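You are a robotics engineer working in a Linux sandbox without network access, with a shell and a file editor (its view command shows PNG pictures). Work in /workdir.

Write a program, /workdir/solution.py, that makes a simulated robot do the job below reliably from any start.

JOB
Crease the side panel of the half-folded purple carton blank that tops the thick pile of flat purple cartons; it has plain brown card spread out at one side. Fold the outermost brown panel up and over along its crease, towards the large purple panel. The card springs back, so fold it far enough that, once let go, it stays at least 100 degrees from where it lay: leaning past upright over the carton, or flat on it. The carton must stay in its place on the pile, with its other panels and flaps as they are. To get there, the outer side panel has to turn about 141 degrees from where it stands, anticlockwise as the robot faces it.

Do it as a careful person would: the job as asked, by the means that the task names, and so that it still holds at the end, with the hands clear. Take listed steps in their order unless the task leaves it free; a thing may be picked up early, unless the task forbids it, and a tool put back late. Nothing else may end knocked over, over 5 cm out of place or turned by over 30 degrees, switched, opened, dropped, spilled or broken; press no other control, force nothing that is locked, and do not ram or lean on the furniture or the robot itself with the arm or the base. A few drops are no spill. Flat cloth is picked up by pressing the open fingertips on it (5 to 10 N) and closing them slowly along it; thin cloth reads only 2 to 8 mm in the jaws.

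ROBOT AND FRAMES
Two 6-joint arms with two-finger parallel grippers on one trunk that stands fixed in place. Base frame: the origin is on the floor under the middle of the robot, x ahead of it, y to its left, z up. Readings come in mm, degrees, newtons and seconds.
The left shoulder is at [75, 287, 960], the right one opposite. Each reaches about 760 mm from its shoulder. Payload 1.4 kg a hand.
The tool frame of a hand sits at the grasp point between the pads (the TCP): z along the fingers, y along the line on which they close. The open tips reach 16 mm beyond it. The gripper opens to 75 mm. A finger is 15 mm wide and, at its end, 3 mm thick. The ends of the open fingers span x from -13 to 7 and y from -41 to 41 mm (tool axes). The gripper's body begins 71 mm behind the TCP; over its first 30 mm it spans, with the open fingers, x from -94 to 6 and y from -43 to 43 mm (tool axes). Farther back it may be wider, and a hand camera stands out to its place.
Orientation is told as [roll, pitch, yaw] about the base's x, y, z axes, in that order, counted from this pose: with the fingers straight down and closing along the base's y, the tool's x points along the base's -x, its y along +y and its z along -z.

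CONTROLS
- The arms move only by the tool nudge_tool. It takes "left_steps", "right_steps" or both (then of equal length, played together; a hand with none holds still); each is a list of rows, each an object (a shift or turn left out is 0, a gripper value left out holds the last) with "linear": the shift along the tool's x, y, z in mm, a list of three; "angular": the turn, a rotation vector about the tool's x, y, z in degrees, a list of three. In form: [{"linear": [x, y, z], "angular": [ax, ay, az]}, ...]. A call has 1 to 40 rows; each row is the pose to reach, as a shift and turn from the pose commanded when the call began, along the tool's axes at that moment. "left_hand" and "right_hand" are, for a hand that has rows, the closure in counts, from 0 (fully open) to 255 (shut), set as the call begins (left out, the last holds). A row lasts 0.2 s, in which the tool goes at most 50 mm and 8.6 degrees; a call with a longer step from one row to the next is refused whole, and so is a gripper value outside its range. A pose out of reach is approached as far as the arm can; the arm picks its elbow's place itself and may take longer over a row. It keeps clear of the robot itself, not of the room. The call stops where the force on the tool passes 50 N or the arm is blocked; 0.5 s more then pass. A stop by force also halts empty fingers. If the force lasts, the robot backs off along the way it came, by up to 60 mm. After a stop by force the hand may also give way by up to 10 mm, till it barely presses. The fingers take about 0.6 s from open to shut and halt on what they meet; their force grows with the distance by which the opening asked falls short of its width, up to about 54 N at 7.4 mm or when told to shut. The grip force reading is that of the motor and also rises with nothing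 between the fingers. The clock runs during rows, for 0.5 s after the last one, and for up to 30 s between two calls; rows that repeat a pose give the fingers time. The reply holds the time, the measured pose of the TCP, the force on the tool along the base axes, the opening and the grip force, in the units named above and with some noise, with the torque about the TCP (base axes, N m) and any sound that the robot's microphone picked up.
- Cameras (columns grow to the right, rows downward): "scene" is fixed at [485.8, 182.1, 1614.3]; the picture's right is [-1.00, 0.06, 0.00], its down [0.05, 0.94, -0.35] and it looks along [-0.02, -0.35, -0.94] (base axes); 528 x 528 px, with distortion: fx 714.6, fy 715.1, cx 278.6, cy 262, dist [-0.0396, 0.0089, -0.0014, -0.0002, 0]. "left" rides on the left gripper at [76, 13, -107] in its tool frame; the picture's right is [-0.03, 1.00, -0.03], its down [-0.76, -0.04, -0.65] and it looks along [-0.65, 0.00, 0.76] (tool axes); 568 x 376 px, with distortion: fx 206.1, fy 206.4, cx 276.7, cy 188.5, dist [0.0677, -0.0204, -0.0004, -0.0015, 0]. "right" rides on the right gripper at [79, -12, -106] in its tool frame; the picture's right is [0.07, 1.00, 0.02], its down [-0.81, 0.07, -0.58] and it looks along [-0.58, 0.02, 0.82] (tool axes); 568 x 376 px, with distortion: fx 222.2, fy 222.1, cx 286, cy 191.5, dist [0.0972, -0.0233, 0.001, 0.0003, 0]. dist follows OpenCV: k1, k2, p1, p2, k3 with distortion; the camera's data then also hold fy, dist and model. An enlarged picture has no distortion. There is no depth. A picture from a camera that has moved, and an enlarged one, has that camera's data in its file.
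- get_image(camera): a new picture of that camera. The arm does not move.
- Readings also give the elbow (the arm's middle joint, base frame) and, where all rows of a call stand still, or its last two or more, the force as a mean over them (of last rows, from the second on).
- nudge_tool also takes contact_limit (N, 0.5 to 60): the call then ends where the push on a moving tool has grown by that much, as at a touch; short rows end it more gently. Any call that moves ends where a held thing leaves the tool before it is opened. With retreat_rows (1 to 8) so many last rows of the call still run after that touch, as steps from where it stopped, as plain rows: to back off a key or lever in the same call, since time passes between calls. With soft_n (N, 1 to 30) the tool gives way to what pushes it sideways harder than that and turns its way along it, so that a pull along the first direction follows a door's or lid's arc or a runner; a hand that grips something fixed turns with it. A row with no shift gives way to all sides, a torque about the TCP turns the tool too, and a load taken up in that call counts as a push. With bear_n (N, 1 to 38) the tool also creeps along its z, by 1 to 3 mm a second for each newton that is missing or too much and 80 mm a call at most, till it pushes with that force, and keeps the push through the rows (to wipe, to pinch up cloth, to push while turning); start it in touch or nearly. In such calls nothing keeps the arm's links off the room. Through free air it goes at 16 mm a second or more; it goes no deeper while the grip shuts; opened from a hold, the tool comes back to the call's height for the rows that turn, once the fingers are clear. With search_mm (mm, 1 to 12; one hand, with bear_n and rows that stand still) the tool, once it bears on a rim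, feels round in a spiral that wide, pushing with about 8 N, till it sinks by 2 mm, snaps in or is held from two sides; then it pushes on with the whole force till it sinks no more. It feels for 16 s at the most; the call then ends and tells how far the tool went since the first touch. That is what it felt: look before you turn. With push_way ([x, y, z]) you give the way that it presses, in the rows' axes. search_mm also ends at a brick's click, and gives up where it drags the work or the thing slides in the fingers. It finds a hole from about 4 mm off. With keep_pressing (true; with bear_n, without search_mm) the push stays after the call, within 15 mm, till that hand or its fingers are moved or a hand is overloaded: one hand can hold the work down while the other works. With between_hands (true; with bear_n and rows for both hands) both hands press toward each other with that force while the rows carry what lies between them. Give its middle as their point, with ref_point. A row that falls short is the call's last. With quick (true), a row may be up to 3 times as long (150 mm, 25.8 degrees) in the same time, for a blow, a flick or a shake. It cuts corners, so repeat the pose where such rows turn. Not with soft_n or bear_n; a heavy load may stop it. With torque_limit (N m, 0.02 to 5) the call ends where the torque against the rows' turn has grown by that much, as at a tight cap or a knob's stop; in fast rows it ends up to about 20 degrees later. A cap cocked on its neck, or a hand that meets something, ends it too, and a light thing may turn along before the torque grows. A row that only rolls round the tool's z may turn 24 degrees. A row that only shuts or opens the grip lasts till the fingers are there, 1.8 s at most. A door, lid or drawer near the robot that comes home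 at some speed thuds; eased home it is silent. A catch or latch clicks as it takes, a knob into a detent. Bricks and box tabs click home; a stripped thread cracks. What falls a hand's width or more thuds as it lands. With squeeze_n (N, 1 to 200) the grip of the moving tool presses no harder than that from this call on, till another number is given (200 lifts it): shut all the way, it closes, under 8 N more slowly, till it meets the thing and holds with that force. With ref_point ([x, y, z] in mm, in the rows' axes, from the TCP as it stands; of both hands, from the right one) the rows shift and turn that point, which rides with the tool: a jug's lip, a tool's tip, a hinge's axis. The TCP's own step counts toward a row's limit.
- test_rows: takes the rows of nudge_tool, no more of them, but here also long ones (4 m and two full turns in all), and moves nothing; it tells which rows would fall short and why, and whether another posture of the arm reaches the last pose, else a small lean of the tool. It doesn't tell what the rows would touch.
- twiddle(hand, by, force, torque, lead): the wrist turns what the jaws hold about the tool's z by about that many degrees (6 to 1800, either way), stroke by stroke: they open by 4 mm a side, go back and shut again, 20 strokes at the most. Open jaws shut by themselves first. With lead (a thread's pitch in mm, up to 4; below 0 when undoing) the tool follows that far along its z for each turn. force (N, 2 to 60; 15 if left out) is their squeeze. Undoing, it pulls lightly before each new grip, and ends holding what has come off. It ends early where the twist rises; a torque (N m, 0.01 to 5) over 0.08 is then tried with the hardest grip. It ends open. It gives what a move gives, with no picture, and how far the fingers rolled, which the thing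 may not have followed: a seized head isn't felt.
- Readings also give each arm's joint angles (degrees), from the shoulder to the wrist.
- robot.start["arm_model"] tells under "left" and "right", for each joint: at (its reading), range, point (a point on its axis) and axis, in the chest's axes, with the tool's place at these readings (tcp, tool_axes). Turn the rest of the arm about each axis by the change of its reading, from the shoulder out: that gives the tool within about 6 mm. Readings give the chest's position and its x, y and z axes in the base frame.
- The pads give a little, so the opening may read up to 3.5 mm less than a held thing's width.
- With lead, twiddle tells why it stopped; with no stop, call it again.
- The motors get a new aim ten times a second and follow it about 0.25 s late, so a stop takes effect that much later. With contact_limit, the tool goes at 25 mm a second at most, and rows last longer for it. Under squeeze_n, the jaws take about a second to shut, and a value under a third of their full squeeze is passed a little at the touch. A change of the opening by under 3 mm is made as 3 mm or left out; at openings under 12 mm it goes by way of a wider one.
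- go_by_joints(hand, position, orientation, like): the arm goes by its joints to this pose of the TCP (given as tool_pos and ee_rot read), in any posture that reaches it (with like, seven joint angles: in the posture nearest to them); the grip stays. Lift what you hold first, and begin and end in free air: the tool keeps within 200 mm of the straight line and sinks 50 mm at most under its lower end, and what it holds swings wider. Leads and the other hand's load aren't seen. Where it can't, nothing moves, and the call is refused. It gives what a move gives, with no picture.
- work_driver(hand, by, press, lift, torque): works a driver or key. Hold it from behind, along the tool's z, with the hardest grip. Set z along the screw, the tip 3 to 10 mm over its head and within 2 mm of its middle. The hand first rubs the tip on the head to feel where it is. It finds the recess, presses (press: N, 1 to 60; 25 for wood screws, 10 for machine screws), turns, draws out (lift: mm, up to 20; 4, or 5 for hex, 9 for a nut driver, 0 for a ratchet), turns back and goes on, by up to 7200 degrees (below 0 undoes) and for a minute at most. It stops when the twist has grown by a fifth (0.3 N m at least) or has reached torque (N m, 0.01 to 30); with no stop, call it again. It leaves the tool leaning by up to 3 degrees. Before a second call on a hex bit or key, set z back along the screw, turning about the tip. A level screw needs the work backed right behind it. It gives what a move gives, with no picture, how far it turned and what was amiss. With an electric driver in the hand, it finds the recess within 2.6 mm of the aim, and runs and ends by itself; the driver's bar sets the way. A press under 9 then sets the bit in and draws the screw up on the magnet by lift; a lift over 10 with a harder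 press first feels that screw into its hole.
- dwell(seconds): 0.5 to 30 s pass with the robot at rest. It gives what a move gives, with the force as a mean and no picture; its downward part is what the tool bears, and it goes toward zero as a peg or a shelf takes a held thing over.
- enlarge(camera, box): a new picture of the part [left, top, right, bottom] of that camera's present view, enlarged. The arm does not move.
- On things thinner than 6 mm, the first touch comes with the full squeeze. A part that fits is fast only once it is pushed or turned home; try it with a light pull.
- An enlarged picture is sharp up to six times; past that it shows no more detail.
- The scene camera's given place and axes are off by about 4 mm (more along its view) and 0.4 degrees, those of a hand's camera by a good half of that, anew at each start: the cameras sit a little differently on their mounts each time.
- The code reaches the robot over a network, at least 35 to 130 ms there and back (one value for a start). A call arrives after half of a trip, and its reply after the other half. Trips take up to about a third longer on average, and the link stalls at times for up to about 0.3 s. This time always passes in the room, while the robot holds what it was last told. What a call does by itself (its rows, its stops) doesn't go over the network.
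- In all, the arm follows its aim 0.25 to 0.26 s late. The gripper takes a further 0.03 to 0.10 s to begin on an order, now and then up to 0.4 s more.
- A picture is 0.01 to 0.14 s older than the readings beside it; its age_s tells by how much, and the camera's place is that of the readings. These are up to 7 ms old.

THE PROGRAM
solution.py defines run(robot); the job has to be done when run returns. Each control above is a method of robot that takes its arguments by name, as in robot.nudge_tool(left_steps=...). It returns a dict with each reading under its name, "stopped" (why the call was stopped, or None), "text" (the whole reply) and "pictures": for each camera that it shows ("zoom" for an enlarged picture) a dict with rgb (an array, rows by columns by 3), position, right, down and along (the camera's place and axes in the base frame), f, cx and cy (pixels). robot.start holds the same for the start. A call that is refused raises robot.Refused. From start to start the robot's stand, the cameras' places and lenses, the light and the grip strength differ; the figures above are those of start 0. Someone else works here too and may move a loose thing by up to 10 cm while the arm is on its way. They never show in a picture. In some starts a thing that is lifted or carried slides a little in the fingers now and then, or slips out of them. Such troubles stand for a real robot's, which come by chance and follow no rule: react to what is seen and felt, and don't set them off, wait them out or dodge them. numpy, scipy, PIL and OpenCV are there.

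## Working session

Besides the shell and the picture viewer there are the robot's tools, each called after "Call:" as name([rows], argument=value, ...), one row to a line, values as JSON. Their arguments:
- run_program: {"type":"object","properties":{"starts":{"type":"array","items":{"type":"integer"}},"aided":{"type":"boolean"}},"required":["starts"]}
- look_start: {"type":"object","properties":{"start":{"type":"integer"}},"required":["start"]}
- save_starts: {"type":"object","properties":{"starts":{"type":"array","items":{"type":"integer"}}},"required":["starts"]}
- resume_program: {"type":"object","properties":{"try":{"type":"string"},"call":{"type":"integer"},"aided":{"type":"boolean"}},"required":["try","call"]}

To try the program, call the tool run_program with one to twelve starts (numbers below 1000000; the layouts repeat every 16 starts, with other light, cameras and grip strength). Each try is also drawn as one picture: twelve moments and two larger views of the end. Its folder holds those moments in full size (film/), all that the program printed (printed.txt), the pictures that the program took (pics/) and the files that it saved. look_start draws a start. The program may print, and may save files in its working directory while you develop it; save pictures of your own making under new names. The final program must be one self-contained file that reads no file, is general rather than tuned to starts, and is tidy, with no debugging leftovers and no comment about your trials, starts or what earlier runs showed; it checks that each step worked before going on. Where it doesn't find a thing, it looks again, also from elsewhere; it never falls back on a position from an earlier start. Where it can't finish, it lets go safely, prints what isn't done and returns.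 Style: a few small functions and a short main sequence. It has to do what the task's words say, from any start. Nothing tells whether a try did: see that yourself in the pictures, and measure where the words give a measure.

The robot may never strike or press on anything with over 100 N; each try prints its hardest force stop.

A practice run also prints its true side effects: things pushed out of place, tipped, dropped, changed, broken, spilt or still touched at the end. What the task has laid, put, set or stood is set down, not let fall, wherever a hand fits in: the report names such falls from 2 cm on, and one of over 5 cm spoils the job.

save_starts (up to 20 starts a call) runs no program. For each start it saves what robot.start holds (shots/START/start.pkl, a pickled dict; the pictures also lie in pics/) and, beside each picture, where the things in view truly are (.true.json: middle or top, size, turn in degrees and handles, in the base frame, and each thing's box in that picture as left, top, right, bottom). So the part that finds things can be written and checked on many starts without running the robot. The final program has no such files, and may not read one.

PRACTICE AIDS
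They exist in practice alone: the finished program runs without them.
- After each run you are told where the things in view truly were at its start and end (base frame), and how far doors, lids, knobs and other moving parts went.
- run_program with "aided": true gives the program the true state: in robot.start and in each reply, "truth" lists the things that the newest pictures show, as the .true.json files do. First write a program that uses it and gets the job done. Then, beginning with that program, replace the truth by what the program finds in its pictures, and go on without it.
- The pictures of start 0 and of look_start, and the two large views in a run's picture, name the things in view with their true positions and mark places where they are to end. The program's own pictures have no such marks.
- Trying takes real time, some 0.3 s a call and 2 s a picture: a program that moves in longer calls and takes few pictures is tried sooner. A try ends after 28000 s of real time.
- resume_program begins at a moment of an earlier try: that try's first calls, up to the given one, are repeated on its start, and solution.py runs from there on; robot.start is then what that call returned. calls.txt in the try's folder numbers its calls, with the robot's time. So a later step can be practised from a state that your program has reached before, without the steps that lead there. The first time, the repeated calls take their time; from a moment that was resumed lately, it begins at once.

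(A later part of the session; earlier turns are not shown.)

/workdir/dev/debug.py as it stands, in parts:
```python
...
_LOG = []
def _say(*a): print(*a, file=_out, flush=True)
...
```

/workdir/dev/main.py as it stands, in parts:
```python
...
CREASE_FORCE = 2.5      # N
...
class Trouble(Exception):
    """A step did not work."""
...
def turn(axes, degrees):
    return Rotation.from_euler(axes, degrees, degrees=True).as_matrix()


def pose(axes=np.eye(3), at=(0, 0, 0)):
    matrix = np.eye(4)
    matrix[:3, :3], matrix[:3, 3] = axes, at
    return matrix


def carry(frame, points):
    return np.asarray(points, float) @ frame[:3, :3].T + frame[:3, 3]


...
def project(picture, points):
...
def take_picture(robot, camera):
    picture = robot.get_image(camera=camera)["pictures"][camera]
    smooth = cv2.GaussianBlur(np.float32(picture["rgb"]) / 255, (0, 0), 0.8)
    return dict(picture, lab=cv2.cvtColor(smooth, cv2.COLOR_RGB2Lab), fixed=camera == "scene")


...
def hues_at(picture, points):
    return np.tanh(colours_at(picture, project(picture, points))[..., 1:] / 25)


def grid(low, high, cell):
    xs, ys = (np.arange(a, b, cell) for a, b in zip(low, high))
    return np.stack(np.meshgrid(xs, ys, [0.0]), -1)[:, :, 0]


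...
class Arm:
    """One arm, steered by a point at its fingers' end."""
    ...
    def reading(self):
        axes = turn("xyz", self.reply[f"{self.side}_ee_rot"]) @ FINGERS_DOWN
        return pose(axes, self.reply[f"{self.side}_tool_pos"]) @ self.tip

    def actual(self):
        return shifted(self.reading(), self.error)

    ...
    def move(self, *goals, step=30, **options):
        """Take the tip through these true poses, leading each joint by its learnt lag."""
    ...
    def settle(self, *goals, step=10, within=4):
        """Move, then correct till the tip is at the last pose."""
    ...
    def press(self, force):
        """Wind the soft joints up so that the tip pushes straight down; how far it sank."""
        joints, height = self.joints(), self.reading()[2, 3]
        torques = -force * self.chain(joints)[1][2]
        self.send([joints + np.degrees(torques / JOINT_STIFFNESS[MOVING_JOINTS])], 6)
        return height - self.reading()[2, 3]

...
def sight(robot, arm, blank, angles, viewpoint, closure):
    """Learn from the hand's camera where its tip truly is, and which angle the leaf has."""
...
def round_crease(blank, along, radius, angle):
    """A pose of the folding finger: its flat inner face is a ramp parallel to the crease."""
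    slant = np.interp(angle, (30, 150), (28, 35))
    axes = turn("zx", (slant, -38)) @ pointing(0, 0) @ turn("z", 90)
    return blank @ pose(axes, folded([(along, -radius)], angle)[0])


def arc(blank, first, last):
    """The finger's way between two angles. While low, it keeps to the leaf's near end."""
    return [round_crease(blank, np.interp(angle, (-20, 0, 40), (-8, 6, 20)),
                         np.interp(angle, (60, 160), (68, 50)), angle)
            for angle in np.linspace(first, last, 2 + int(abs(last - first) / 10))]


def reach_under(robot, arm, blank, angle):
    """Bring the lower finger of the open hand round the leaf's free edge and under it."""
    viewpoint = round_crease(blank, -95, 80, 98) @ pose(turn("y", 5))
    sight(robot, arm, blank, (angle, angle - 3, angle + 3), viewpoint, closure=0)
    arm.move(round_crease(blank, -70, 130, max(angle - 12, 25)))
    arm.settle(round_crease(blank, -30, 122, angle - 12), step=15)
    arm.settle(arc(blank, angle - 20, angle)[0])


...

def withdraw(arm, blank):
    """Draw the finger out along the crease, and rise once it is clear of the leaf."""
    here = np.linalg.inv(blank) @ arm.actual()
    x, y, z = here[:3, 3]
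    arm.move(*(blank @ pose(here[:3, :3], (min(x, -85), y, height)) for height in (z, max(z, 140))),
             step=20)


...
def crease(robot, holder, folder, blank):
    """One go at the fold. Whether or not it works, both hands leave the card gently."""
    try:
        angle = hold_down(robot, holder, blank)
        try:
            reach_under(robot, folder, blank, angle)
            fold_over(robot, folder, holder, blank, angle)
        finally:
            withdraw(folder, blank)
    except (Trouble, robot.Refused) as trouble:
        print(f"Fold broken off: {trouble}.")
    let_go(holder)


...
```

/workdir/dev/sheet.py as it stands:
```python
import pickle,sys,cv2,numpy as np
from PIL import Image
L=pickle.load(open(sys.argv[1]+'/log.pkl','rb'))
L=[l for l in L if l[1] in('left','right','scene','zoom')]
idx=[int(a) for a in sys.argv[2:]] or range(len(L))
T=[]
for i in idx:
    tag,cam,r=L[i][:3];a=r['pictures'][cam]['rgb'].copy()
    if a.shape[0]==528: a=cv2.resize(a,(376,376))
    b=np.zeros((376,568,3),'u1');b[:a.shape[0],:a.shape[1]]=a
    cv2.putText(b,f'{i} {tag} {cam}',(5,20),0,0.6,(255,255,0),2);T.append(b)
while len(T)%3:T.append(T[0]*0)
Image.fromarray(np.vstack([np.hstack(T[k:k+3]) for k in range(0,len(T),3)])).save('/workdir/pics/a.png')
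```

```bash
cd /workdir && cat runs/017_start105/calls.txt | sed -n 8,22p | tr '\n' ';'; ls runs/017_start105/film; cat > dev/extra.py <<'E'

_mv = Arm.move; _C = [0]
def _m(self, *g, **k):
    _mv(self, *g, **k)
    if self.side == "right" and self.error.any():
        _C[0] += 1
        for c in ("right", "scene"): take_picture(self.robot, c)
        r = self.robot.get_image(camera="left")
        p = _LOG[-1][2]["pictures"]["scene"]; c = project(p, self.actual()[:3, 3] + [-50, 0, 0])
        z = self.robot.enlarge(camera="scene", box=[int(c[0]-110), int(c[1]-110), int(c[0]+110), int(c[1]+110)])
        _LOG.append((len(_LOG), "zoom", {"pictures": z["pictures"]}))
        print([(t["name"], t.get("now")) for t in z.get("truth", []) if t["name"] == "outer side panel"])
        if _C[0] == 4: raise SystemExit
Arm.move = _m
E
cat dev/main.py dev/debug.py dev/extra.py > solution.py
```

```text
8 18.7 s nudge_tool;9 20.4 s nudge_tool;10 23.4 s nudge_tool;11 24.9 s nudge_tool;12 29.0 s nudge_tool;13 29.0 s get_image;14 32.0 s nudge_tool;15 34.4 s nudge_tool;16 36.6 s nudge_tool;17 38.6 s nudge_tool;18 40.0 s nudge_tool;19 42.2 s nudge_tool;20 48.0 s nudge_tool;21 48.1 s get_image;22 52.5 s nudge_tool;00_0s.png
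01_6s.png
02_16s.png
03_23s.png
04_29s.png
05_40s.png
06_48s.png
07_61s.png
08_69s.png
09_75s.png
10_85s.png
11_85s.png
```

Call:
run_program(starts=[105], aided=true)

```text
start 105: the program ran to its end; ended at 39 s after 36 calls; force stops 0; side effects: blank front is still touched; picture: runs/018_start105/film.png
truly, at the start (base frame, mm): outer side panel middle [613.0, -40.0, 804.0], turned to -0.5 degrees (shut 0.0, open 180.0); tuck flap middle [462.0, 219.0, 805.0], turned to -0.0 degrees (shut 0.0, open 90.0); outer dust flap middle [541.0, -40.0, 804.0], turned to -0.0 degrees (shut 0.0, open 90.0); lid panel middle [522.0, 219.0, 805.0], turned to 0.4 degrees (shut 0.0, open -90.0); glue tab middle [614.0, 95.0, 805.0], turned to -0.0 degrees (shut 0.0, open 90.0); carton blank middle [614.0, 124.0, 805.0], turned -90.0 degrees; glue tub middle [653.0, -157.0, 802.0], turned -97.0 degrees; glued carton middle [584.0, 172.0, 803.0], turned -90.0 degrees; glued carton middle [585.0, 178.0, 801.0], turned -91.0 degrees; front panel middle [615.0, 218.0, 806.0], turned to 180.0 degrees (shut 180.0, open 0.0); glued carton middle [588.0, 174.0, 798.0], turned -90.0 degrees; glued carton middle [589.0, 183.0, 796.0], turned -91.0 degrees; glued carton middle [593.0, 176.0, 794.0], turned -89.0 degrees; glued carton middle [590.0, 186.0, 791.0], turned -91.0 degrees; outer bottom flap middle [679.0, -35.0, 804.0], turned to -0.0 degrees (shut 0.0, open 90.0); glued carton middle [598.0, 178.0, 789.0], turned -89.0 degrees
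truly, at the end (base frame, mm): outer side panel middle [614.0, -39.0, 802.0], turned to -2.1 degrees (shut 0.0, open 180.0); glued carton middle [585.0, 173.0, 803.0], turned -90.0 degrees; glued carton middle [586.0, 178.0, 801.0], turned -91.0 degrees; glued carton middle [588.0, 174.0, 798.0], turned -90.0 degrees; glued carton middle [589.0, 183.0, 796.0], turned -91.0 degrees; front panel middle [615.0, 219.0, 805.0], turned to 180.0 degrees (shut 180.0, open 0.0); glued carton middle [590.0, 186.0, 791.0], turned -91.0 degrees; glued carton middle [593.0, 176.0, 794.0], turned -89.0 degrees; glued carton middle [594.0, 190.0, 787.0], turned -91.0 degrees; glued carton middle [598.0, 179.0, 789.0], turned -89.0 degrees; glued carton middle [603.0, 182.0, 784.0], turned -88.0 degrees; glued carton middle [600.0, 193.0, 782.0], turned -91.0 degrees; glued carton middle [598.0, 192.0, 780.0], turned -92.0 degrees; glued carton middle [606.0, 186.0, 777.0], turned -89.0 degrees; glued carton middle [608.0, 178.0, 775.0], turned -87.0 degrees; carton blank middle [615.0, 125.0, 804.0], turned -90.0 degrees
truly, parts that move: outer side panel turns from 0 (shut) to 180 (open) degrees: -0.5 at the start, -2.6 to -0.5 on the way, -2.1 at the end; tuck flap turns from 0 (shut) to 90 (open) degrees: -0 at the start, -0 to -0 on the way, -0 at the end; outer dust flap turns from 0 (shut) to 90 (open) degrees: -0 at the start, -0 to -0 on the way, -0 at the end; lid panel turns from 0 (shut) to -90 (open) degrees: 0.4 at the start, 0.4 to 0.4 on the way, 0.4 at the end; glue tab turns from 0 (shut) to 90 (open) degrees: -0 at the start, -0 to -0 on the way, -0 at the end; front panel turns from 180 (shut) to 0 (open) degrees: 180 at the start, 180 to 180 on the way, 180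 at the end; outer bottom flap turns from 0 (shut) to 90 (open) degrees: -0 at the start, -0 to -0 on the way, -0 at the end; tuck flap turns from 0 (shut) to 90 (open) degrees: -0 at the start, -0 to -0 on the way, -0 at the end
[('outer side panel', -0.8)]
[('outer side panel', -0.8)]
[('outer side panel', -0.9)]
[('outer side panel', -2.6)]
[('outer side panel', -2.1)]
```

```bash
cd /workdir && grep "move right" runs/018_start105/out.txt | cut -c1-100; python3 dev/sheet.py runs/018_start105 6 7 8 9 10 11 12 13 14
```

```text
move right t=5.6 miss [ 0.3  0.1 -0.1] [-0.3  0.5 -0.1] F [0.5, -0.4, -0.1] [] (0.0s)
move right t=25.0 miss [-1.3 -3.2 -0.9] [-0.1  0.1  0.4] F [-2.8, -2.8, 1.8] [] (0.1s)
move right t=28.0 miss [-1.2 -1.6 -0.8] [-0.   0.5  0.1] F [0.7, 1.5, 1.8] [] (0.0s)
move right t=30.4 miss [2.7 2.9 2.3] [ 0.3 -0.2 -0.2] F [-4.7, -1.8, 4.6] [] (0.0s)
move right t=32.1 miss [ 0.6 -1.2  0.9] [-0.2 -0.8  0.1] F [1.4, 1.1, 0.3] [] (0.0s)
move right t=34.8 miss [-2.4 -8.4 -5.9] [-1.2  0.7 -1.4] F [-4.0, -3.2, 2.3] [] (0.0s)
move right t=38.9 miss [3.  3.6 5.2] [ 1.  -0.9  0.6] F [-2.3, -0.5, -2.2] [] (0.1s)
```

View /workdir/pics/a.png

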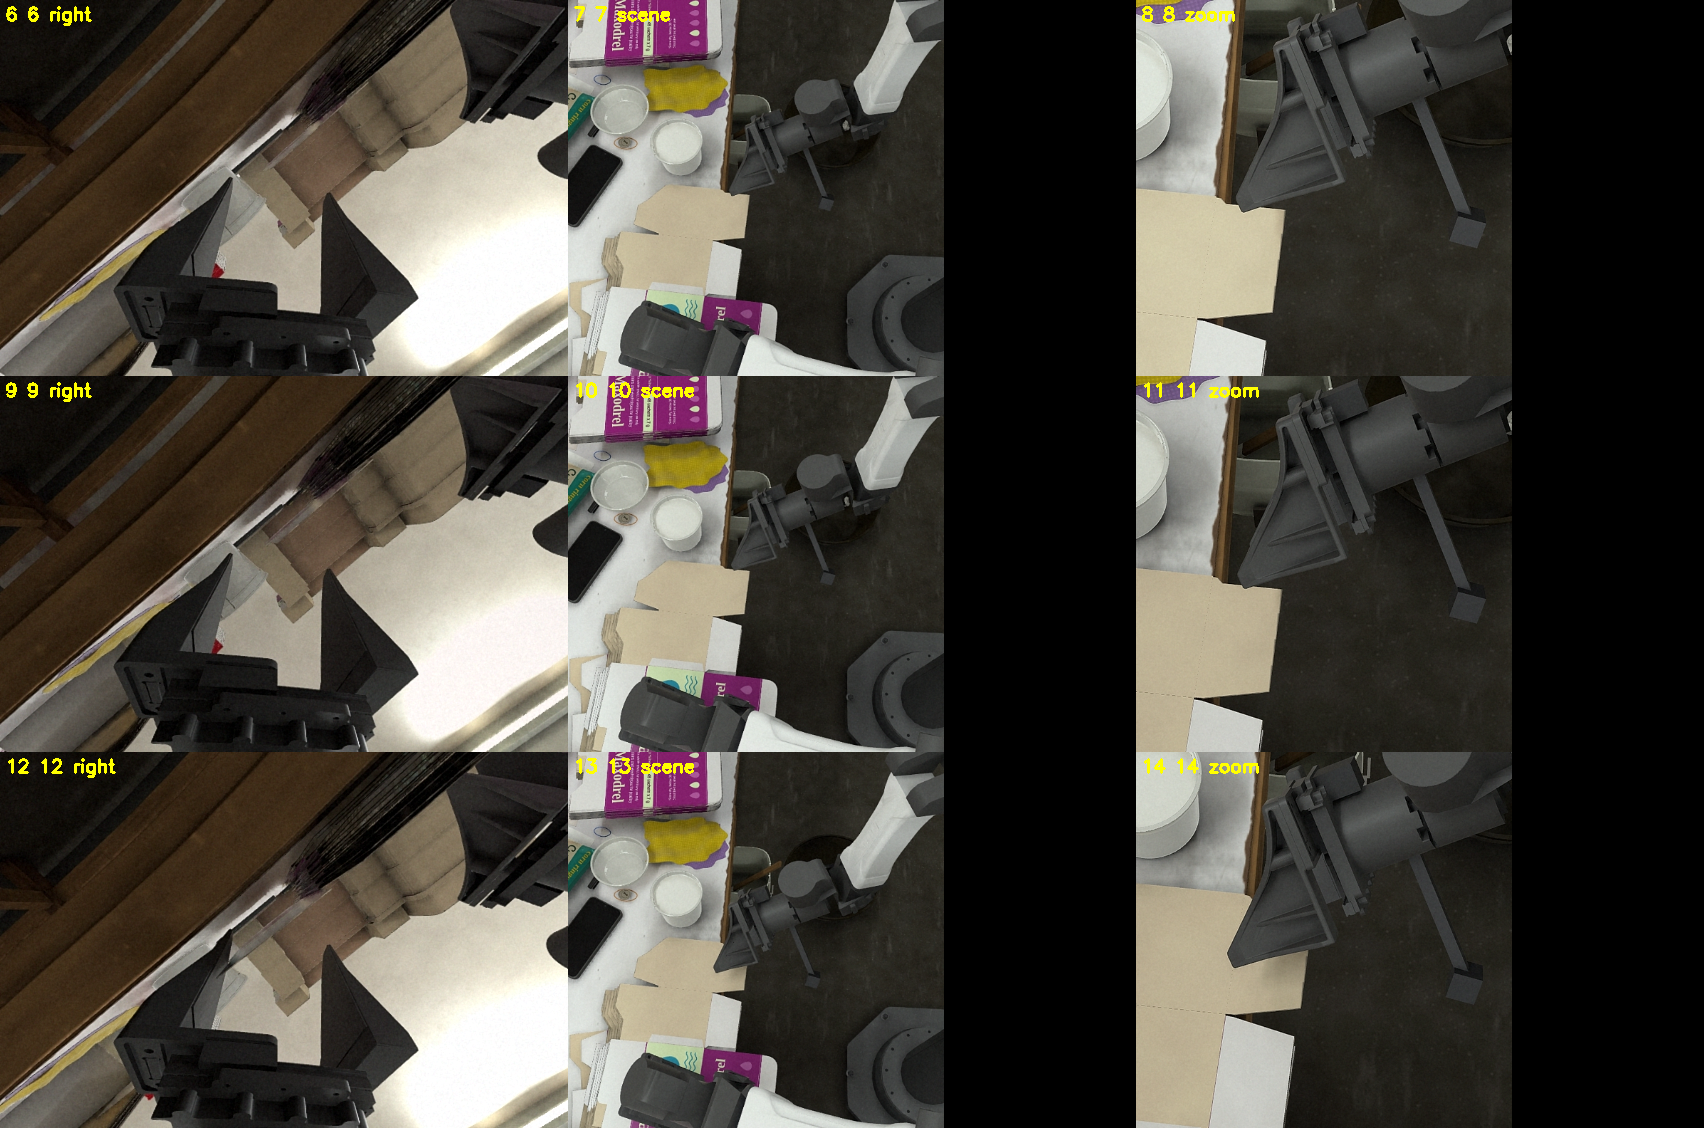

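```bash
cd /workdir && python3 - <<'E'
s=open('dev/main.py').read()
def rep(a,b):
    global s
    assert s.count(a)==1,(s.count(a),a)
    s=s.replace(a,b)
rep("np.interp(angle, (60, 160), (68, 50)), angle)","np.interp(angle, (-5, 30, 60, 160), (75, 68, 68, 50)), angle)")
i=s.index("def reach_under(");j=s.index("def withdraw(")
s=s[:i]+'''def reach_edge(robot, arm, blank, angle):
    """Bring the lower finger of the open hand beside the leaf's free edge, and below it."""
    viewpoint = round_crease(blank, -95, 80, 98) @ pose(turn("y", 5))
    sight(robot, arm, blank, (angle, angle - 3, angle + 3), viewpoint, closure=0)
    arm.move(round_crease(blank, -70, 130, max(angle - 12, 25)))
    arm.settle(round_crease(blank, -30, 122, angle - 12), step=15)


def leaf_is_up(robot, arm, blank, angle):
    """Whether this hand's camera shows brown card where the leaf would be at this angle."""
    picture = take_picture(robot, arm.side)
    back = arm.reading() @ np.linalg.inv(arm.actual()) @ blank
    leaf = back @ pose(turn("x", 180 - angle))
    patch = grid((50, 20), (125, 55), 5)
    contrast = hues_at(picture, carry(leaf, patch)) - hues_at(picture, carry(back, patch))
    print("up", np.nanmedian(np.linalg.norm(contrast, axis=-1)).round(2))
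    return np.nanmedian(np.linalg.norm(contrast, axis=-1)) < 0.25


def fold_over(robot, arm, holder, blank, angle):
    """Slip the finger under the leaf and carry it round its crease."""
    lifted = max(angle, 70)
    arm.move(*arc(blank, angle - 20, lifted), step=10)
    if not leaf_is_up(robot, holder, blank, lifted):
        raise Trouble("the panel did not come up with the finger")
    arm.settle(*arc(blank, lifted, 170))


def press_flat(robot, arm, blank):
    """Press the leaf right down, as it springs back a long way; then let it rise slowly."""
    arm.press(CREASE_FORCE)
    if not any(arm.press(CREASE_FORCE) < 2 for _ in range(3)):
        raise Trouble("the panel did not come to lie on the carton")
    robot.dwell(seconds=2)
    arm.press(0)
    arm.move(*arc(blank, 165, 85), step=10)


'''+s[j:]
rep('''            reach_under(robot, folder, blank, angle)
            fold_over(robot, folder, holder, blank, angle)
''','''            reach_edge(robot, folder, blank, angle)
            fold_over(robot, folder, holder, blank, angle)
            press_flat(robot, folder, blank)
''')
open('dev/main.py','w').write(s)
E
cat dev/main.py dev/debug.py > solution.py
```

```text
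(no output)
```

Call:
run_program(starts=[105,107,100,113])

```text
start 105: the program ran to its end; ended at 71 s after 28 calls; force stops 0; side effects: none; picture: runs/019_start105/film.png
truly, at the start (base frame, mm): outer side panel middle [613.0, -40.0, 804.0], turned to -0.5 degrees (shut 0.0, open 180.0); tuck flap middle [462.0, 219.0, 805.0], turned to -0.0 degrees (shut 0.0, open 90.0); outer dust flap middle [541.0, -40.0, 804.0], turned to -0.0 degrees (shut 0.0, open 90.0); lid panel middle [522.0, 219.0, 805.0], turned to 0.4 degrees (shut 0.0, open -90.0); glue tab middle [614.0, 95.0, 805.0], turned to -0.0 degrees (shut 0.0, open 90.0); carton blank middle [614.0, 124.0, 805.0], turned -90.0 degrees; glue tub middle [653.0, -157.0, 802.0], turned -97.0 degrees; glued carton middle [584.0, 172.0, 803.0], turned -90.0 degrees; glued carton middle [585.0, 178.0, 801.0], turned -91.0 degrees; front panel middle [615.0, 218.0, 806.0], turned to 180.0 degrees (shut 180.0, open 0.0); glued carton middle [588.0, 174.0, 798.0], turned -90.0 degrees; glued carton middle [589.0, 183.0, 796.0], turned -91.0 degrees; glued carton middle [593.0, 176.0, 794.0], turned -89.0 degrees; glued carton middle [590.0, 186.0, 791.0], turned -91.0 degrees; outer bottom flap middle [679.0, -35.0, 804.0], turned to -0.0 degrees (shut 0.0, open 90.0); glued carton middle [598.0, 178.0, 789.0], turned -89.0 degrees
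truly, at the end (base frame, mm): outer side panel middle [614.0, 32.0, 846.0], turned to 121.5 degrees (shut 0.0, open 180.0); tuck flap middle [462.0, 219.0, 806.0], turned to 0.0 degrees (shut 0.0, open 90.0); lid panel middle [522.0, 219.0, 806.0], turned to 0.1 degrees (shut 0.0, open -90.0); tuck flap middle [627.0, -445.0, 868.0], turned to 0.0 degrees (shut 0.0, open 90.0); tuck flap middle [628.0, -443.0, 867.0], turned to 0.0 degrees (shut 0.0, open 90.0); rag middle [637.0, -298.0, 767.0], its own corners [[586.0, -281.0, 767.0], [609.0, -358.0, 767.0], [696.0, -317.0, 767.0], [669.0, -256.0, 767.0]], 100% lying open; lid panel middle [686.0, -435.0, 868.0], turned to 0.5 degrees (shut 0.0, open -90.0); lid panel middle [687.0, -433.0, 867.0], turned to 0.2 degrees (shut 0.0, open -90.0); front panel middle [614.0, 219.0, 805.0], turned to 180.0 degrees (shut 180.0, open 0.0); rag middle [676.0, -309.0, 770.0], its own corners [[625.0, -268.0, 768.0], [613.0, -358.0, 767.0], [765.0, -343.0, 767.0], [737.0, -244.0, 785.0]], 100% lying open; glued carton middle [585.0, 178.0, 801.0], turned -91.0 degrees; glued carton middle [585.0, 173.0, 803.0], turned -90.0 degrees; glued carton middle [589.0, 183.0, 796.0], turned -91.0 degrees; glue tub middle [653.0, -157.0, 802.0], turned -97.0 degrees; glued carton middle [590.0, 186.0, 791.0], turned -91.0 degrees; glued carton middle [588.0, 174.0, 799.0], turned -90.0 degrees
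truly, parts that move: outer side panel turns from 0 (shut) to 180 (open) degrees: -0.5 at the start, -0.8 to 180.1 on the way, 121.5 at the end; tuck flap turns from 0 (shut) to 90 (open) degrees: -0 at the start, -0 to -0 on the way, 0 at the end; outer dust flap turns from 0 (shut) to 90 (open) degrees: -0 at the start, -0 to -0 on the way, -0 at the end; lid panel turns from 0 (shut) to -90 (open) degrees: 0.4 at the start, 0.1 to 0.4 on the way, 0.1 at the end; glue tab turns from 0 (shut) to 90 (open) degrees: -0 at the start, -0.3 to -0 on the way, -0.3 at the end; front panel turns from 180 (shut) to 0 (open) degrees: 180 at the start, 180 to 180.1 on the way, 180 at the end; outer bottom flap turns from 0 (shut) to 90 (open) degrees: -0 at the start, -0 to -0 on the way, -0 at the end; tuck flap turns from 0 (shut) to 90 (open) degrees: -0 at the start, -0 to -0 on the way, -0 at the end
up 0.04
Folded: the panel stays at 120 degrees.

start 107: the program ran to its end; ended at 74 s after 27 calls; force stops 0; side effects: none; picture: runs/019_start107/film.png
truly, at the start (base frame, mm): outer side panel middle [682.0, -85.0, 797.0], turned to -0.5 degrees (shut 0.0, open 180.0); tuck flap middle [544.0, 181.0, 798.0], turned to -0.0 degrees (shut 0.0, open 90.0); lid panel middle [604.0, 178.0, 798.0], turned to 0.4 degrees (shut 0.0, open -90.0); outer dust flap middle [610.0, -82.0, 797.0], turned to -0.0 degrees (shut 0.0, open 90.0); carton blank middle [691.0, 79.0, 798.0], turned -93.0 degrees; front panel middle [696.0, 173.0, 799.0], turned to 180.0 degrees (shut 180.0, open 0.0); glue tab middle [689.0, 49.0, 798.0], turned to -0.0 degrees (shut 0.0, open 90.0); glued carton middle [664.0, 128.0, 796.0], turned -93.0 degrees; glued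 carton middle [665.0, 134.0, 794.0], turned -94.0 degrees; glued carton middle [667.0, 130.0, 791.0], turned -93.0 degrees; glued carton middle [668.0, 139.0, 789.0], turned -94.0 degrees; glued carton middle [669.0, 141.0, 784.0], turned -94.0 degrees; glued carton middle [672.0, 131.0, 787.0], turned -92.0 degrees
truly, at the end (base frame, mm): outer side panel middle [688.0, -13.0, 839.0], turned to 121.4 degrees (shut 0.0, open 180.0); tuck flap middle [541.0, 179.0, 799.0], turned to 0.0 degrees (shut 0.0, open 90.0); tuck flap middle [634.0, -506.0, 860.0], turned to 0.0 degrees (shut 0.0, open 90.0); tuck flap middle [635.0, -504.0, 859.0], turned to 0.0 degrees (shut 0.0, open 90.0); lid panel middle [601.0, 178.0, 799.0], turned to 0.1 degrees (shut 0.0, open -90.0); lid panel middle [693.0, -499.0, 861.0], turned to 0.5 degrees (shut 0.0, open -90.0); lid panel middle [694.0, -497.0, 860.0], turned to 0.2 degrees (shut 0.0, open -90.0); rag middle [692.0, -344.0, 760.0], its own corners [[642.0, -325.0, 760.0], [660.0, -403.0, 760.0], [750.0, -366.0, 760.0], [726.0, -303.0, 760.0]], 100% lying open; glue tub middle [701.0, -215.0, 795.0], turned -120.0 degrees; front panel middle [693.0, 174.0, 798.0], turned to 180.0 degrees (shut 180.0, open 0.0); rag middle [730.0, -356.0, 763.0], its own corners [[684.0, -311.0, 761.0], [663.0, -399.0, 761.0], [816.0, -398.0, 760.0], [797.0, -296.0, 775.0]], 100% lying open; outer dust flap middle [616.0, -10.0, 840.0], turned to -0.0 degrees (shut 0.0, open 90.0)
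truly, parts that move: outer side panel turns from 0 (shut) to 180 (open) degrees: -0.5 at the start, -0.9 to 180.1 on the way, 121.4 at the end; tuck flap turns from 0 (shut) to 90 (open) degrees: -0 at the start, -0 to -0 on the way, 0 at the end; lid panel turns from 0 (shut) to -90 (open) degrees: 0.4 at the start, 0.1 to 0.4 on the way, 0.1 at the end; outer dust flap turns from 0 (shut) to 90 (open) degrees: -0 at the start, -0 to -0 on the way, -0 at the end; front panel turns from 180 (shut) to 0 (open) degrees: 180 at the start, 180 to 180.1 on the way, 180 at the end; glue tab turns from 0 (shut) to 90 (open) degrees: -0 at the start, -0.3 to -0 on the way, -0.3 at the end; tuck flap turns from 0 (shut) to 90 (open) degrees: -0 at the start, -0 to -0 on the way, -0 at the end; tuck flap turns from 0 (shut) to 90 (open) degrees: 0 at the start, 0 to 0 on the way, 0 at the end
up 0.05
Folded: the panel stays at 120 degrees.

start 100: the program ran to its end; ended at 71 s after 27 calls; force stops 0; side effects: none; picture: runs/019_start100/film.png
truly, at the start (base frame, mm): outer side panel middle [661.0, -26.0, 791.0], turned to -0.5 degrees (shut 0.0, open 180.0); tuck flap middle [506.0, 230.0, 791.0], turned to -0.0 degrees (shut 0.0, open 90.0); lid panel middle [565.0, 231.0, 792.0], turned to 0.4 degrees (shut 0.0, open -90.0); outer dust flap middle [590.0, -28.0, 791.0], turned to -0.0 degrees (shut 0.0, open 90.0); carton blank middle [659.0, 138.0, 791.0], turned -89.0 degrees; glue tab middle [659.0, 108.0, 792.0], turned to -0.0 degrees (shut 0.0, open 90.0); front panel middle [658.0, 232.0, 792.0], turned to 180.0 degrees (shut 180.0, open 0.0); glued carton middle [628.0, 185.0, 790.0], turned -89.0 degrees; glued carton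 middle [629.0, 191.0, 787.0], turned -90.0 degrees; glue tub middle [686.0, -146.0, 788.0], turned -137.0 degrees; glued carton middle [631.0, 187.0, 785.0], turned -89.0 degrees; glued carton middle [632.0, 196.0, 783.0], turned -90.0 degrees; glued carton middle [633.0, 199.0, 778.0], turned -90.0 degrees; glued carton middle [636.0, 189.0, 780.0], turned -88.0 degrees; glued carton middle [637.0, 203.0, 773.0], turned -90.0 degrees; glued carton middle [641.0, 192.0, 775.0], turned -88.0 degrees
truly, at the end (base frame, mm): outer side panel middle [663.0, 45.0, 832.0], turned to 121.5 degrees (shut 0.0, open 180.0); tuck flap middle [505.0, 227.0, 792.0], turned to 0.0 degrees (shut 0.0, open 90.0); lid panel middle [565.0, 229.0, 792.0], turned to 0.1 degrees (shut 0.0, open -90.0); tuck flap middle [678.0, -454.0, 854.0], turned to 0.0 degrees (shut 0.0, open 90.0); tuck flap middle [680.0, -453.0, 853.0], turned to 0.0 degrees (shut 0.0, open 90.0); front panel middle [657.0, 232.0, 792.0], turned to 180.0 degrees (shut 180.0, open 0.0); glued carton middle [629.0, 190.0, 787.0], turned -89.0 degrees; glued carton middle [629.0, 185.0, 790.0], turned -88.0 degrees; glued carton middle [632.0, 196.0, 782.0], turned -89.0 degrees; glued carton middle [632.0, 187.0, 785.0], turned -88.0 degrees; glued carton middle [633.0, 199.0, 778.0], turned -89.0 degrees; rag middle [690.0, -284.0, 754.0], its own corners [[639.0, -268.0, 754.0], [663.0, -344.0, 754.0], [749.0, -302.0, 754.0], [721.0, -241.0, 754.0]], 100% lying open; glued carton middle [637.0, 203.0, 773.0], turned -89.0 degrees; glued carton middle [637.0, 189.0, 780.0], turned -87.0 degrees; glued carton middle [643.0, 206.0, 768.0], turned -89.0 degrees; glued carton middle [642.0, 192.0, 775.0], turned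 -87.0 degrees
truly, parts that move: outer side panel turns from 0 (shut) to 180 (open) degrees: -0.5 at the start, -0.8 to 180.1 on the way, 121.5 at the end; tuck flap turns from 0 (shut) to 90 (open) degrees: -0 at the start, -0 to -0 on the way, 0 at the end; lid panel turns from 0 (shut) to -90 (open) degrees: 0.4 at the start, 0.1 to 0.4 on the way, 0.1 at the end; outer dust flap turns from 0 (shut) to 90 (open) degrees: -0 at the start, -0 to -0 on the way, -0 at the end; glue tab turns from 0 (shut) to 90 (open) degrees: -0 at the start, -0.2 to -0 on the way, -0.2 at the end; front panel turns from 180 (shut) to 0 (open) degrees: 180 at the start, 180 to 180 on the way, 180 at the end; tuck flap turns from 0 (shut) to 90 (open) degrees: -0 at the start, -0 to -0 on the way, -0 at the end; lid panel turns from 0 (shut) to -90 (open) degrees: 0.4 at the start, 0.4 to 0.4 on the way, 0.4 at the end
up 0.06
Folded: the panel stays at 121 degrees.

start 113: the program ran to its end; ended at 74 s after 28 calls; force stops 0; side effects: none; picture: runs/019_start113/film.png
truly, at the start (base frame, mm): outer side panel middle [700.0, 46.0, 807.0], turned to -0.5 degrees (shut 0.0, open 180.0); tuck flap middle [538.0, 298.0, 808.0], turned to -0.0 degrees (shut 0.0, open 90.0); lid panel middle [598.0, 301.0, 809.0], turned to 0.4 degrees (shut 0.0, open -90.0); outer dust flap middle [629.0, 43.0, 807.0], turned to -0.0 degrees (shut 0.0, open 90.0)
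truly, at the end (base frame, mm): outer side panel middle [698.0, 117.0, 849.0], turned to 121.5 degrees (shut 0.0, open 180.0); tuck flap middle [539.0, 298.0, 809.0], turned to 0.0 degrees (shut 0.0, open 90.0); lid panel middle [598.0, 301.0, 809.0], turned to 0.1 degrees (shut 0.0, open -90.0); front panel middle [691.0, 304.0, 809.0], turned to 180.0 degrees (shut 180.0, open 0.0); outer dust flap middle [626.0, 115.0, 850.0], turned to -0.0 degrees (shut 0.0, open 90.0); glued carton middle [663.0, 257.0, 806.0], turned -88.0 degrees; glued carton middle [663.0, 262.0, 804.0], turned -88.0 degrees; glued carton middle [666.0, 268.0, 799.0], turned -89.0 degrees; glued carton middle [643.0, 266.0, 771.0], turned -125.0 degrees; glued carton middle [665.0, 259.0, 802.0], turned -87.0 degrees; glued carton middle [643.0, 256.0, 773.0], turned -121.0 degrees; tuck flap middle [740.0, -419.0, 870.0], turned to 0.0 degrees (shut 0.0, open 90.0); glued carton middle [667.0, 271.0, 795.0], turned -88.0 degrees; tuck flap middle [740.0, -421.0, 871.0], turned to 0.0 degrees (shut 0.0, open 90.0); glued carton middle [670.0, 261.0, 797.0], turned -87.0 degrees; carton blank middle [694.0, 210.0, 808.0], turned -88.0 degrees
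truly, parts that move: outer side panel turns from 0 (shut) to 180 (open) degrees: -0.5 at the start, -0.8 to 180.1 on the way, 121.5 at the end; tuck flap turns from 0 (shut) to 90 (open) degrees: -0 at the start, -0 to -0 on the way, 0 at the end; lid panel turns from 0 (shut) to -90 (open) degrees: 0.4 at the start, 0.1 to 0.4 on the way, 0.1 at the end; outer dust flap turns from 0 (shut) to 90 (open) degrees: -0 at the start, -0 to -0 on the way, -0 at the end; front panel turns from 180 (shut) to 0 (open) degrees: 180 at the start, 180 to 180 on the way, 180 at the end; tuck flap turns from 0 (shut) to 90 (open) degrees: -0 at the start, -0 to -0 on the way, -0 at the end; tuck flap turns from 0 (shut) to 90 (open) degrees: 0 at the start, 0 to 0 on the way, 0 at the end; tuck flap turns from 0 (shut) to 90 (open) degrees: 0 at the start, 0 to 0 on the way, 0 at the end
up 0.04
Folded: the panel stays at 121 degrees.
```

```bash
cd /workdir && cat > dev/extra.py <<'E'

_sd = Arm.send
def _s(self, *g, **k):
    _sd(self, *g, **k)
    if self.error.any():
        T = {}
        for c in ("scene", "left"):
            for t in self.robot.get_image(camera=c)["truth"]: T.setdefault(t["name"], t)
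        _say("   truth", [(n[:5], T[n].get("pivot", T[n].get("centre")), T[n].get("now")) for n in ("outer side panel", "lid panel") if n in T])
Arm.send = _s
E
cat dev/main.py dev/debug.py dev/extra.py > solution.py
```

```text
(no output)
```

Call:
run_program(starts=[107], aided=true)

```text
start 107: the program ran to its end; ended at 79 s after 61 calls; force stops 0; side effects: none; picture: runs/020_start107/film.png
truly, at the start (base frame, mm): outer side panel middle [682.0, -85.0, 797.0], turned to -0.5 degrees (shut 0.0, open 180.0); tuck flap middle [544.0, 181.0, 798.0], turned to -0.0 degrees (shut 0.0, open 90.0); lid panel middle [604.0, 178.0, 798.0], turned to 0.4 degrees (shut 0.0, open -90.0); outer dust flap middle [610.0, -82.0, 797.0], turned to -0.0 degrees (shut 0.0, open 90.0); carton blank middle [691.0, 79.0, 798.0], turned -93.0 degrees; front panel middle [696.0, 173.0, 799.0], turned to 180.0 degrees (shut 180.0, open 0.0); glue tab middle [689.0, 49.0, 798.0], turned to -0.0 degrees (shut 0.0, open 90.0); glued carton middle [664.0, 128.0, 796.0], turned -93.0 degrees; glued carton middle [665.0, 134.0, 794.0], turned -94.0 degrees; glued carton middle [667.0, 130.0, 791.0], turned -93.0 degrees; glued carton middle [668.0, 139.0, 789.0], turned -94.0 degrees; glued carton middle [669.0, 141.0, 784.0], turned -94.0 degrees; glued carton middle [672.0, 131.0, 787.0], turned -92.0 degrees
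truly, at the end (base frame, mm): outer side panel middle [689.0, -13.0, 839.0], turned to 121.3 degrees (shut 0.0, open 180.0); tuck flap middle [542.0, 179.0, 799.0], turned to 0.0 degrees (shut 0.0, open 90.0); tuck flap middle [634.0, -506.0, 860.0], turned to 0.0 degrees (shut 0.0, open 90.0); tuck flap middle [635.0, -504.0, 859.0], turned to 0.0 degrees (shut 0.0, open 90.0); lid panel middle [602.0, 177.0, 799.0], turned to 0.1 degrees (shut 0.0, open -90.0); lid panel middle [693.0, -499.0, 861.0], turned to 0.5 degrees (shut 0.0, open -90.0); lid panel middle [694.0, -497.0, 860.0], turned to 0.2 degrees (shut 0.0, open -90.0); rag middle [692.0, -344.0, 760.0], its own corners [[642.0, -325.0, 760.0], [660.0, -403.0, 760.0], [750.0, -366.0, 760.0], [726.0, -303.0, 760.0]], 100% lying open; glue tub middle [701.0, -215.0, 795.0], turned -120.0 degrees; front panel middle [695.0, 174.0, 798.0], turned to 180.0 degrees (shut 180.0, open 0.0); rag middle [730.0, -356.0, 763.0], its own corners [[684.0, -311.0, 761.0], [663.0, -399.0, 761.0], [816.0, -398.0, 760.0], [797.0, -296.0, 775.0]], 100% lying open; outer dust flap middle [617.0, -10.0, 840.0], turned to -0.0 degrees (shut 0.0, open 90.0)
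truly, parts that move: outer side panel turns from 0 (shut) to 180 (open) degrees: -0.5 at the start, -0.9 to 180.1 on the way, 121.3 at the end; tuck flap turns from 0 (shut) to 90 (open) degrees: -0 at the start, -0 to -0 on the way, 0 at the end; lid panel turns from 0 (shut) to -90 (open) degrees: 0.4 at the start, 0.1 to 0.4 on the way, 0.1 at the end; outer dust flap turns from 0 (shut) to 90 (open) degrees: -0 at the start, -0 to -0 on the way, -0 at the end; front panel turns from 180 (shut) to 0 (open) degrees: 180 at the start, 180 to 180.1 on the way, 180 at the end; glue tab turns from 0 (shut) to 90 (open) degrees: -0 at the start, -0.3 to -0 on the way, -0.3 at the end; tuck flap turns from 0 (shut) to 90 (open) degrees: -0 at the start, -0 to -0 on the way, -0 at the end; tuck flap turns from 0 (shut) to 90 (open) degrees: 0 at the start, 0 to 0 on the way, 0 at the end
up 0.05
Folded: the panel stays at 120 degrees.
```

```bash
cd /workdir && grep -E "truth|move|press" runs/020_start107/out.txt | sed -E 's/ \[\] .*//' | cut -c1-110 | tail -n +4
```

```text
   truth [('outer', [638.0, -36.0, 798.0], -0.5)]
move left t=17.1 miss [-1.   0.2 -5. ] [0.1 0.3 0.2] F [11.1, -4.1, 0.0]
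   truth [('outer', [637.0, -35.0, 798.0], -0.6)]
press left 6 sank 4.4 at [686.7 143.6 802.5] F [4.7, -0.4, 6.3] (0.0s)
   truth [('outer', [637.0, -35.0, 798.0], -0.7)]
press left 6 sank 0.7 at [686.  142.7 801.8] F [-11.9, 2.8, 5.5] (0.0s)
move right t=27.0 miss [-1.9 -3.6  0. ] [-0.4  0.4  0.3] F [-4.3, -2.8, 0.7]
   truth [('outer', [637.0, -35.0, 798.0], -0.8)]
move right t=30.1 miss [ 0.8 -0.2  1.5] [-0.1 -0.3  0. ] F [-0.2, 1.1, -0.1]
   truth [('outer', [637.0, -35.0, 798.0], -0.9)]
move right t=32.9 miss [ 0.2 -0.6  1. ] [-0.  -0.2 -0.2] F [-2.5, 0.0, 2.4]
   truth [('outer', [641.0, -35.0, 798.0], 69.6)]
move right t=39.9 miss [ 1.1 -1.5 -1.5] [-0.1 -0.4 -0.5] F [-4.3, -1.7, 0.2]
   truth [('outer', [641.0, -35.0, 798.0], 161.9)]
move right t=44.2 miss [4.2 1.7 8.7] [ 0.7 -0.9  0. ] F [-5.2, -3.2, 1.9]
   truth [('outer', [641.0, -35.0, 798.0], 174.4)]
move right t=46.7 miss [-2.   0.2 -2.2] [-0.3  0.2  0.1] F [-0.4, -0.3, -0.9]
   truth [('outer', [641.0, -35.0, 798.0], 180.1)]
press right 2.5 sank 5.7 at [654.9  11.4 798.6] F [2.6, 1.2, 1.8] (0.0s)
   truth [('outer', [641.0, -35.0, 798.0], 180.1)]
press right 2.5 sank 0.3 at [654.9  11.1 798.3] F [1.4, 1.3, 2.1] (0.0s)
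   truth [('outer', [641.0, -35.0, 798.0], 179.1)]
press right 0 sank -2.6 at [655.6  12.7 800.9] F [0.9, 0.2, -1.5] (0.0s)
   truth [('outer', [641.0, -35.0, 798.0], 126.2)]
move right t=59.6 miss [ 1.  -1.3 -3.7] [0.2 0.3 0.2] F [5.9, 2.6, -2.0]
   truth [('outer', [641.0, -35.0, 798.0], 121.8)]
move right t=63.1 miss [-1.9 -3.4 -3.9] [-0.3  0.6 -0. ] F [0.2, 0.5, -3.2]
   truth [('outer', [641.0, -35.0, 798.0], 121.4)]
press left 0 sank -3.2 at [687.  141.9 805. ] F [-4.1, 0.8, 2.0] (0.0s)
   truth [('outer', [641.0, -35.0, 798.0], 121.3), ('lid p', [652.0, 292.0, 799.0], 0.1)]
move left t=70.5 miss [-3.8  1.7 -6.9] [ 0.2  1.5 -0.5] F [13.2, -2.5, 1.6]
   truth [('outer', [641.0, -35.0, 798.0], 121.3), ('lid p', [652.0, 292.0, 799.0], 0.1)]
move left t=74.5 miss [-1.2 -0.7  3.3] [ 0.2 -0.7 -0.3] F [3.0, -0.1, 2.7]
   truth [('outer', [641.0, -35.0, 798.0], 121.3), ('lid p', [652.0, 292.0, 799.0], 0.1)]
move right t=78.8 miss [-0.1  3.1  3.7] [ 0.2 -0.5  0.5] F [2.9, 1.5, 1.1]
```

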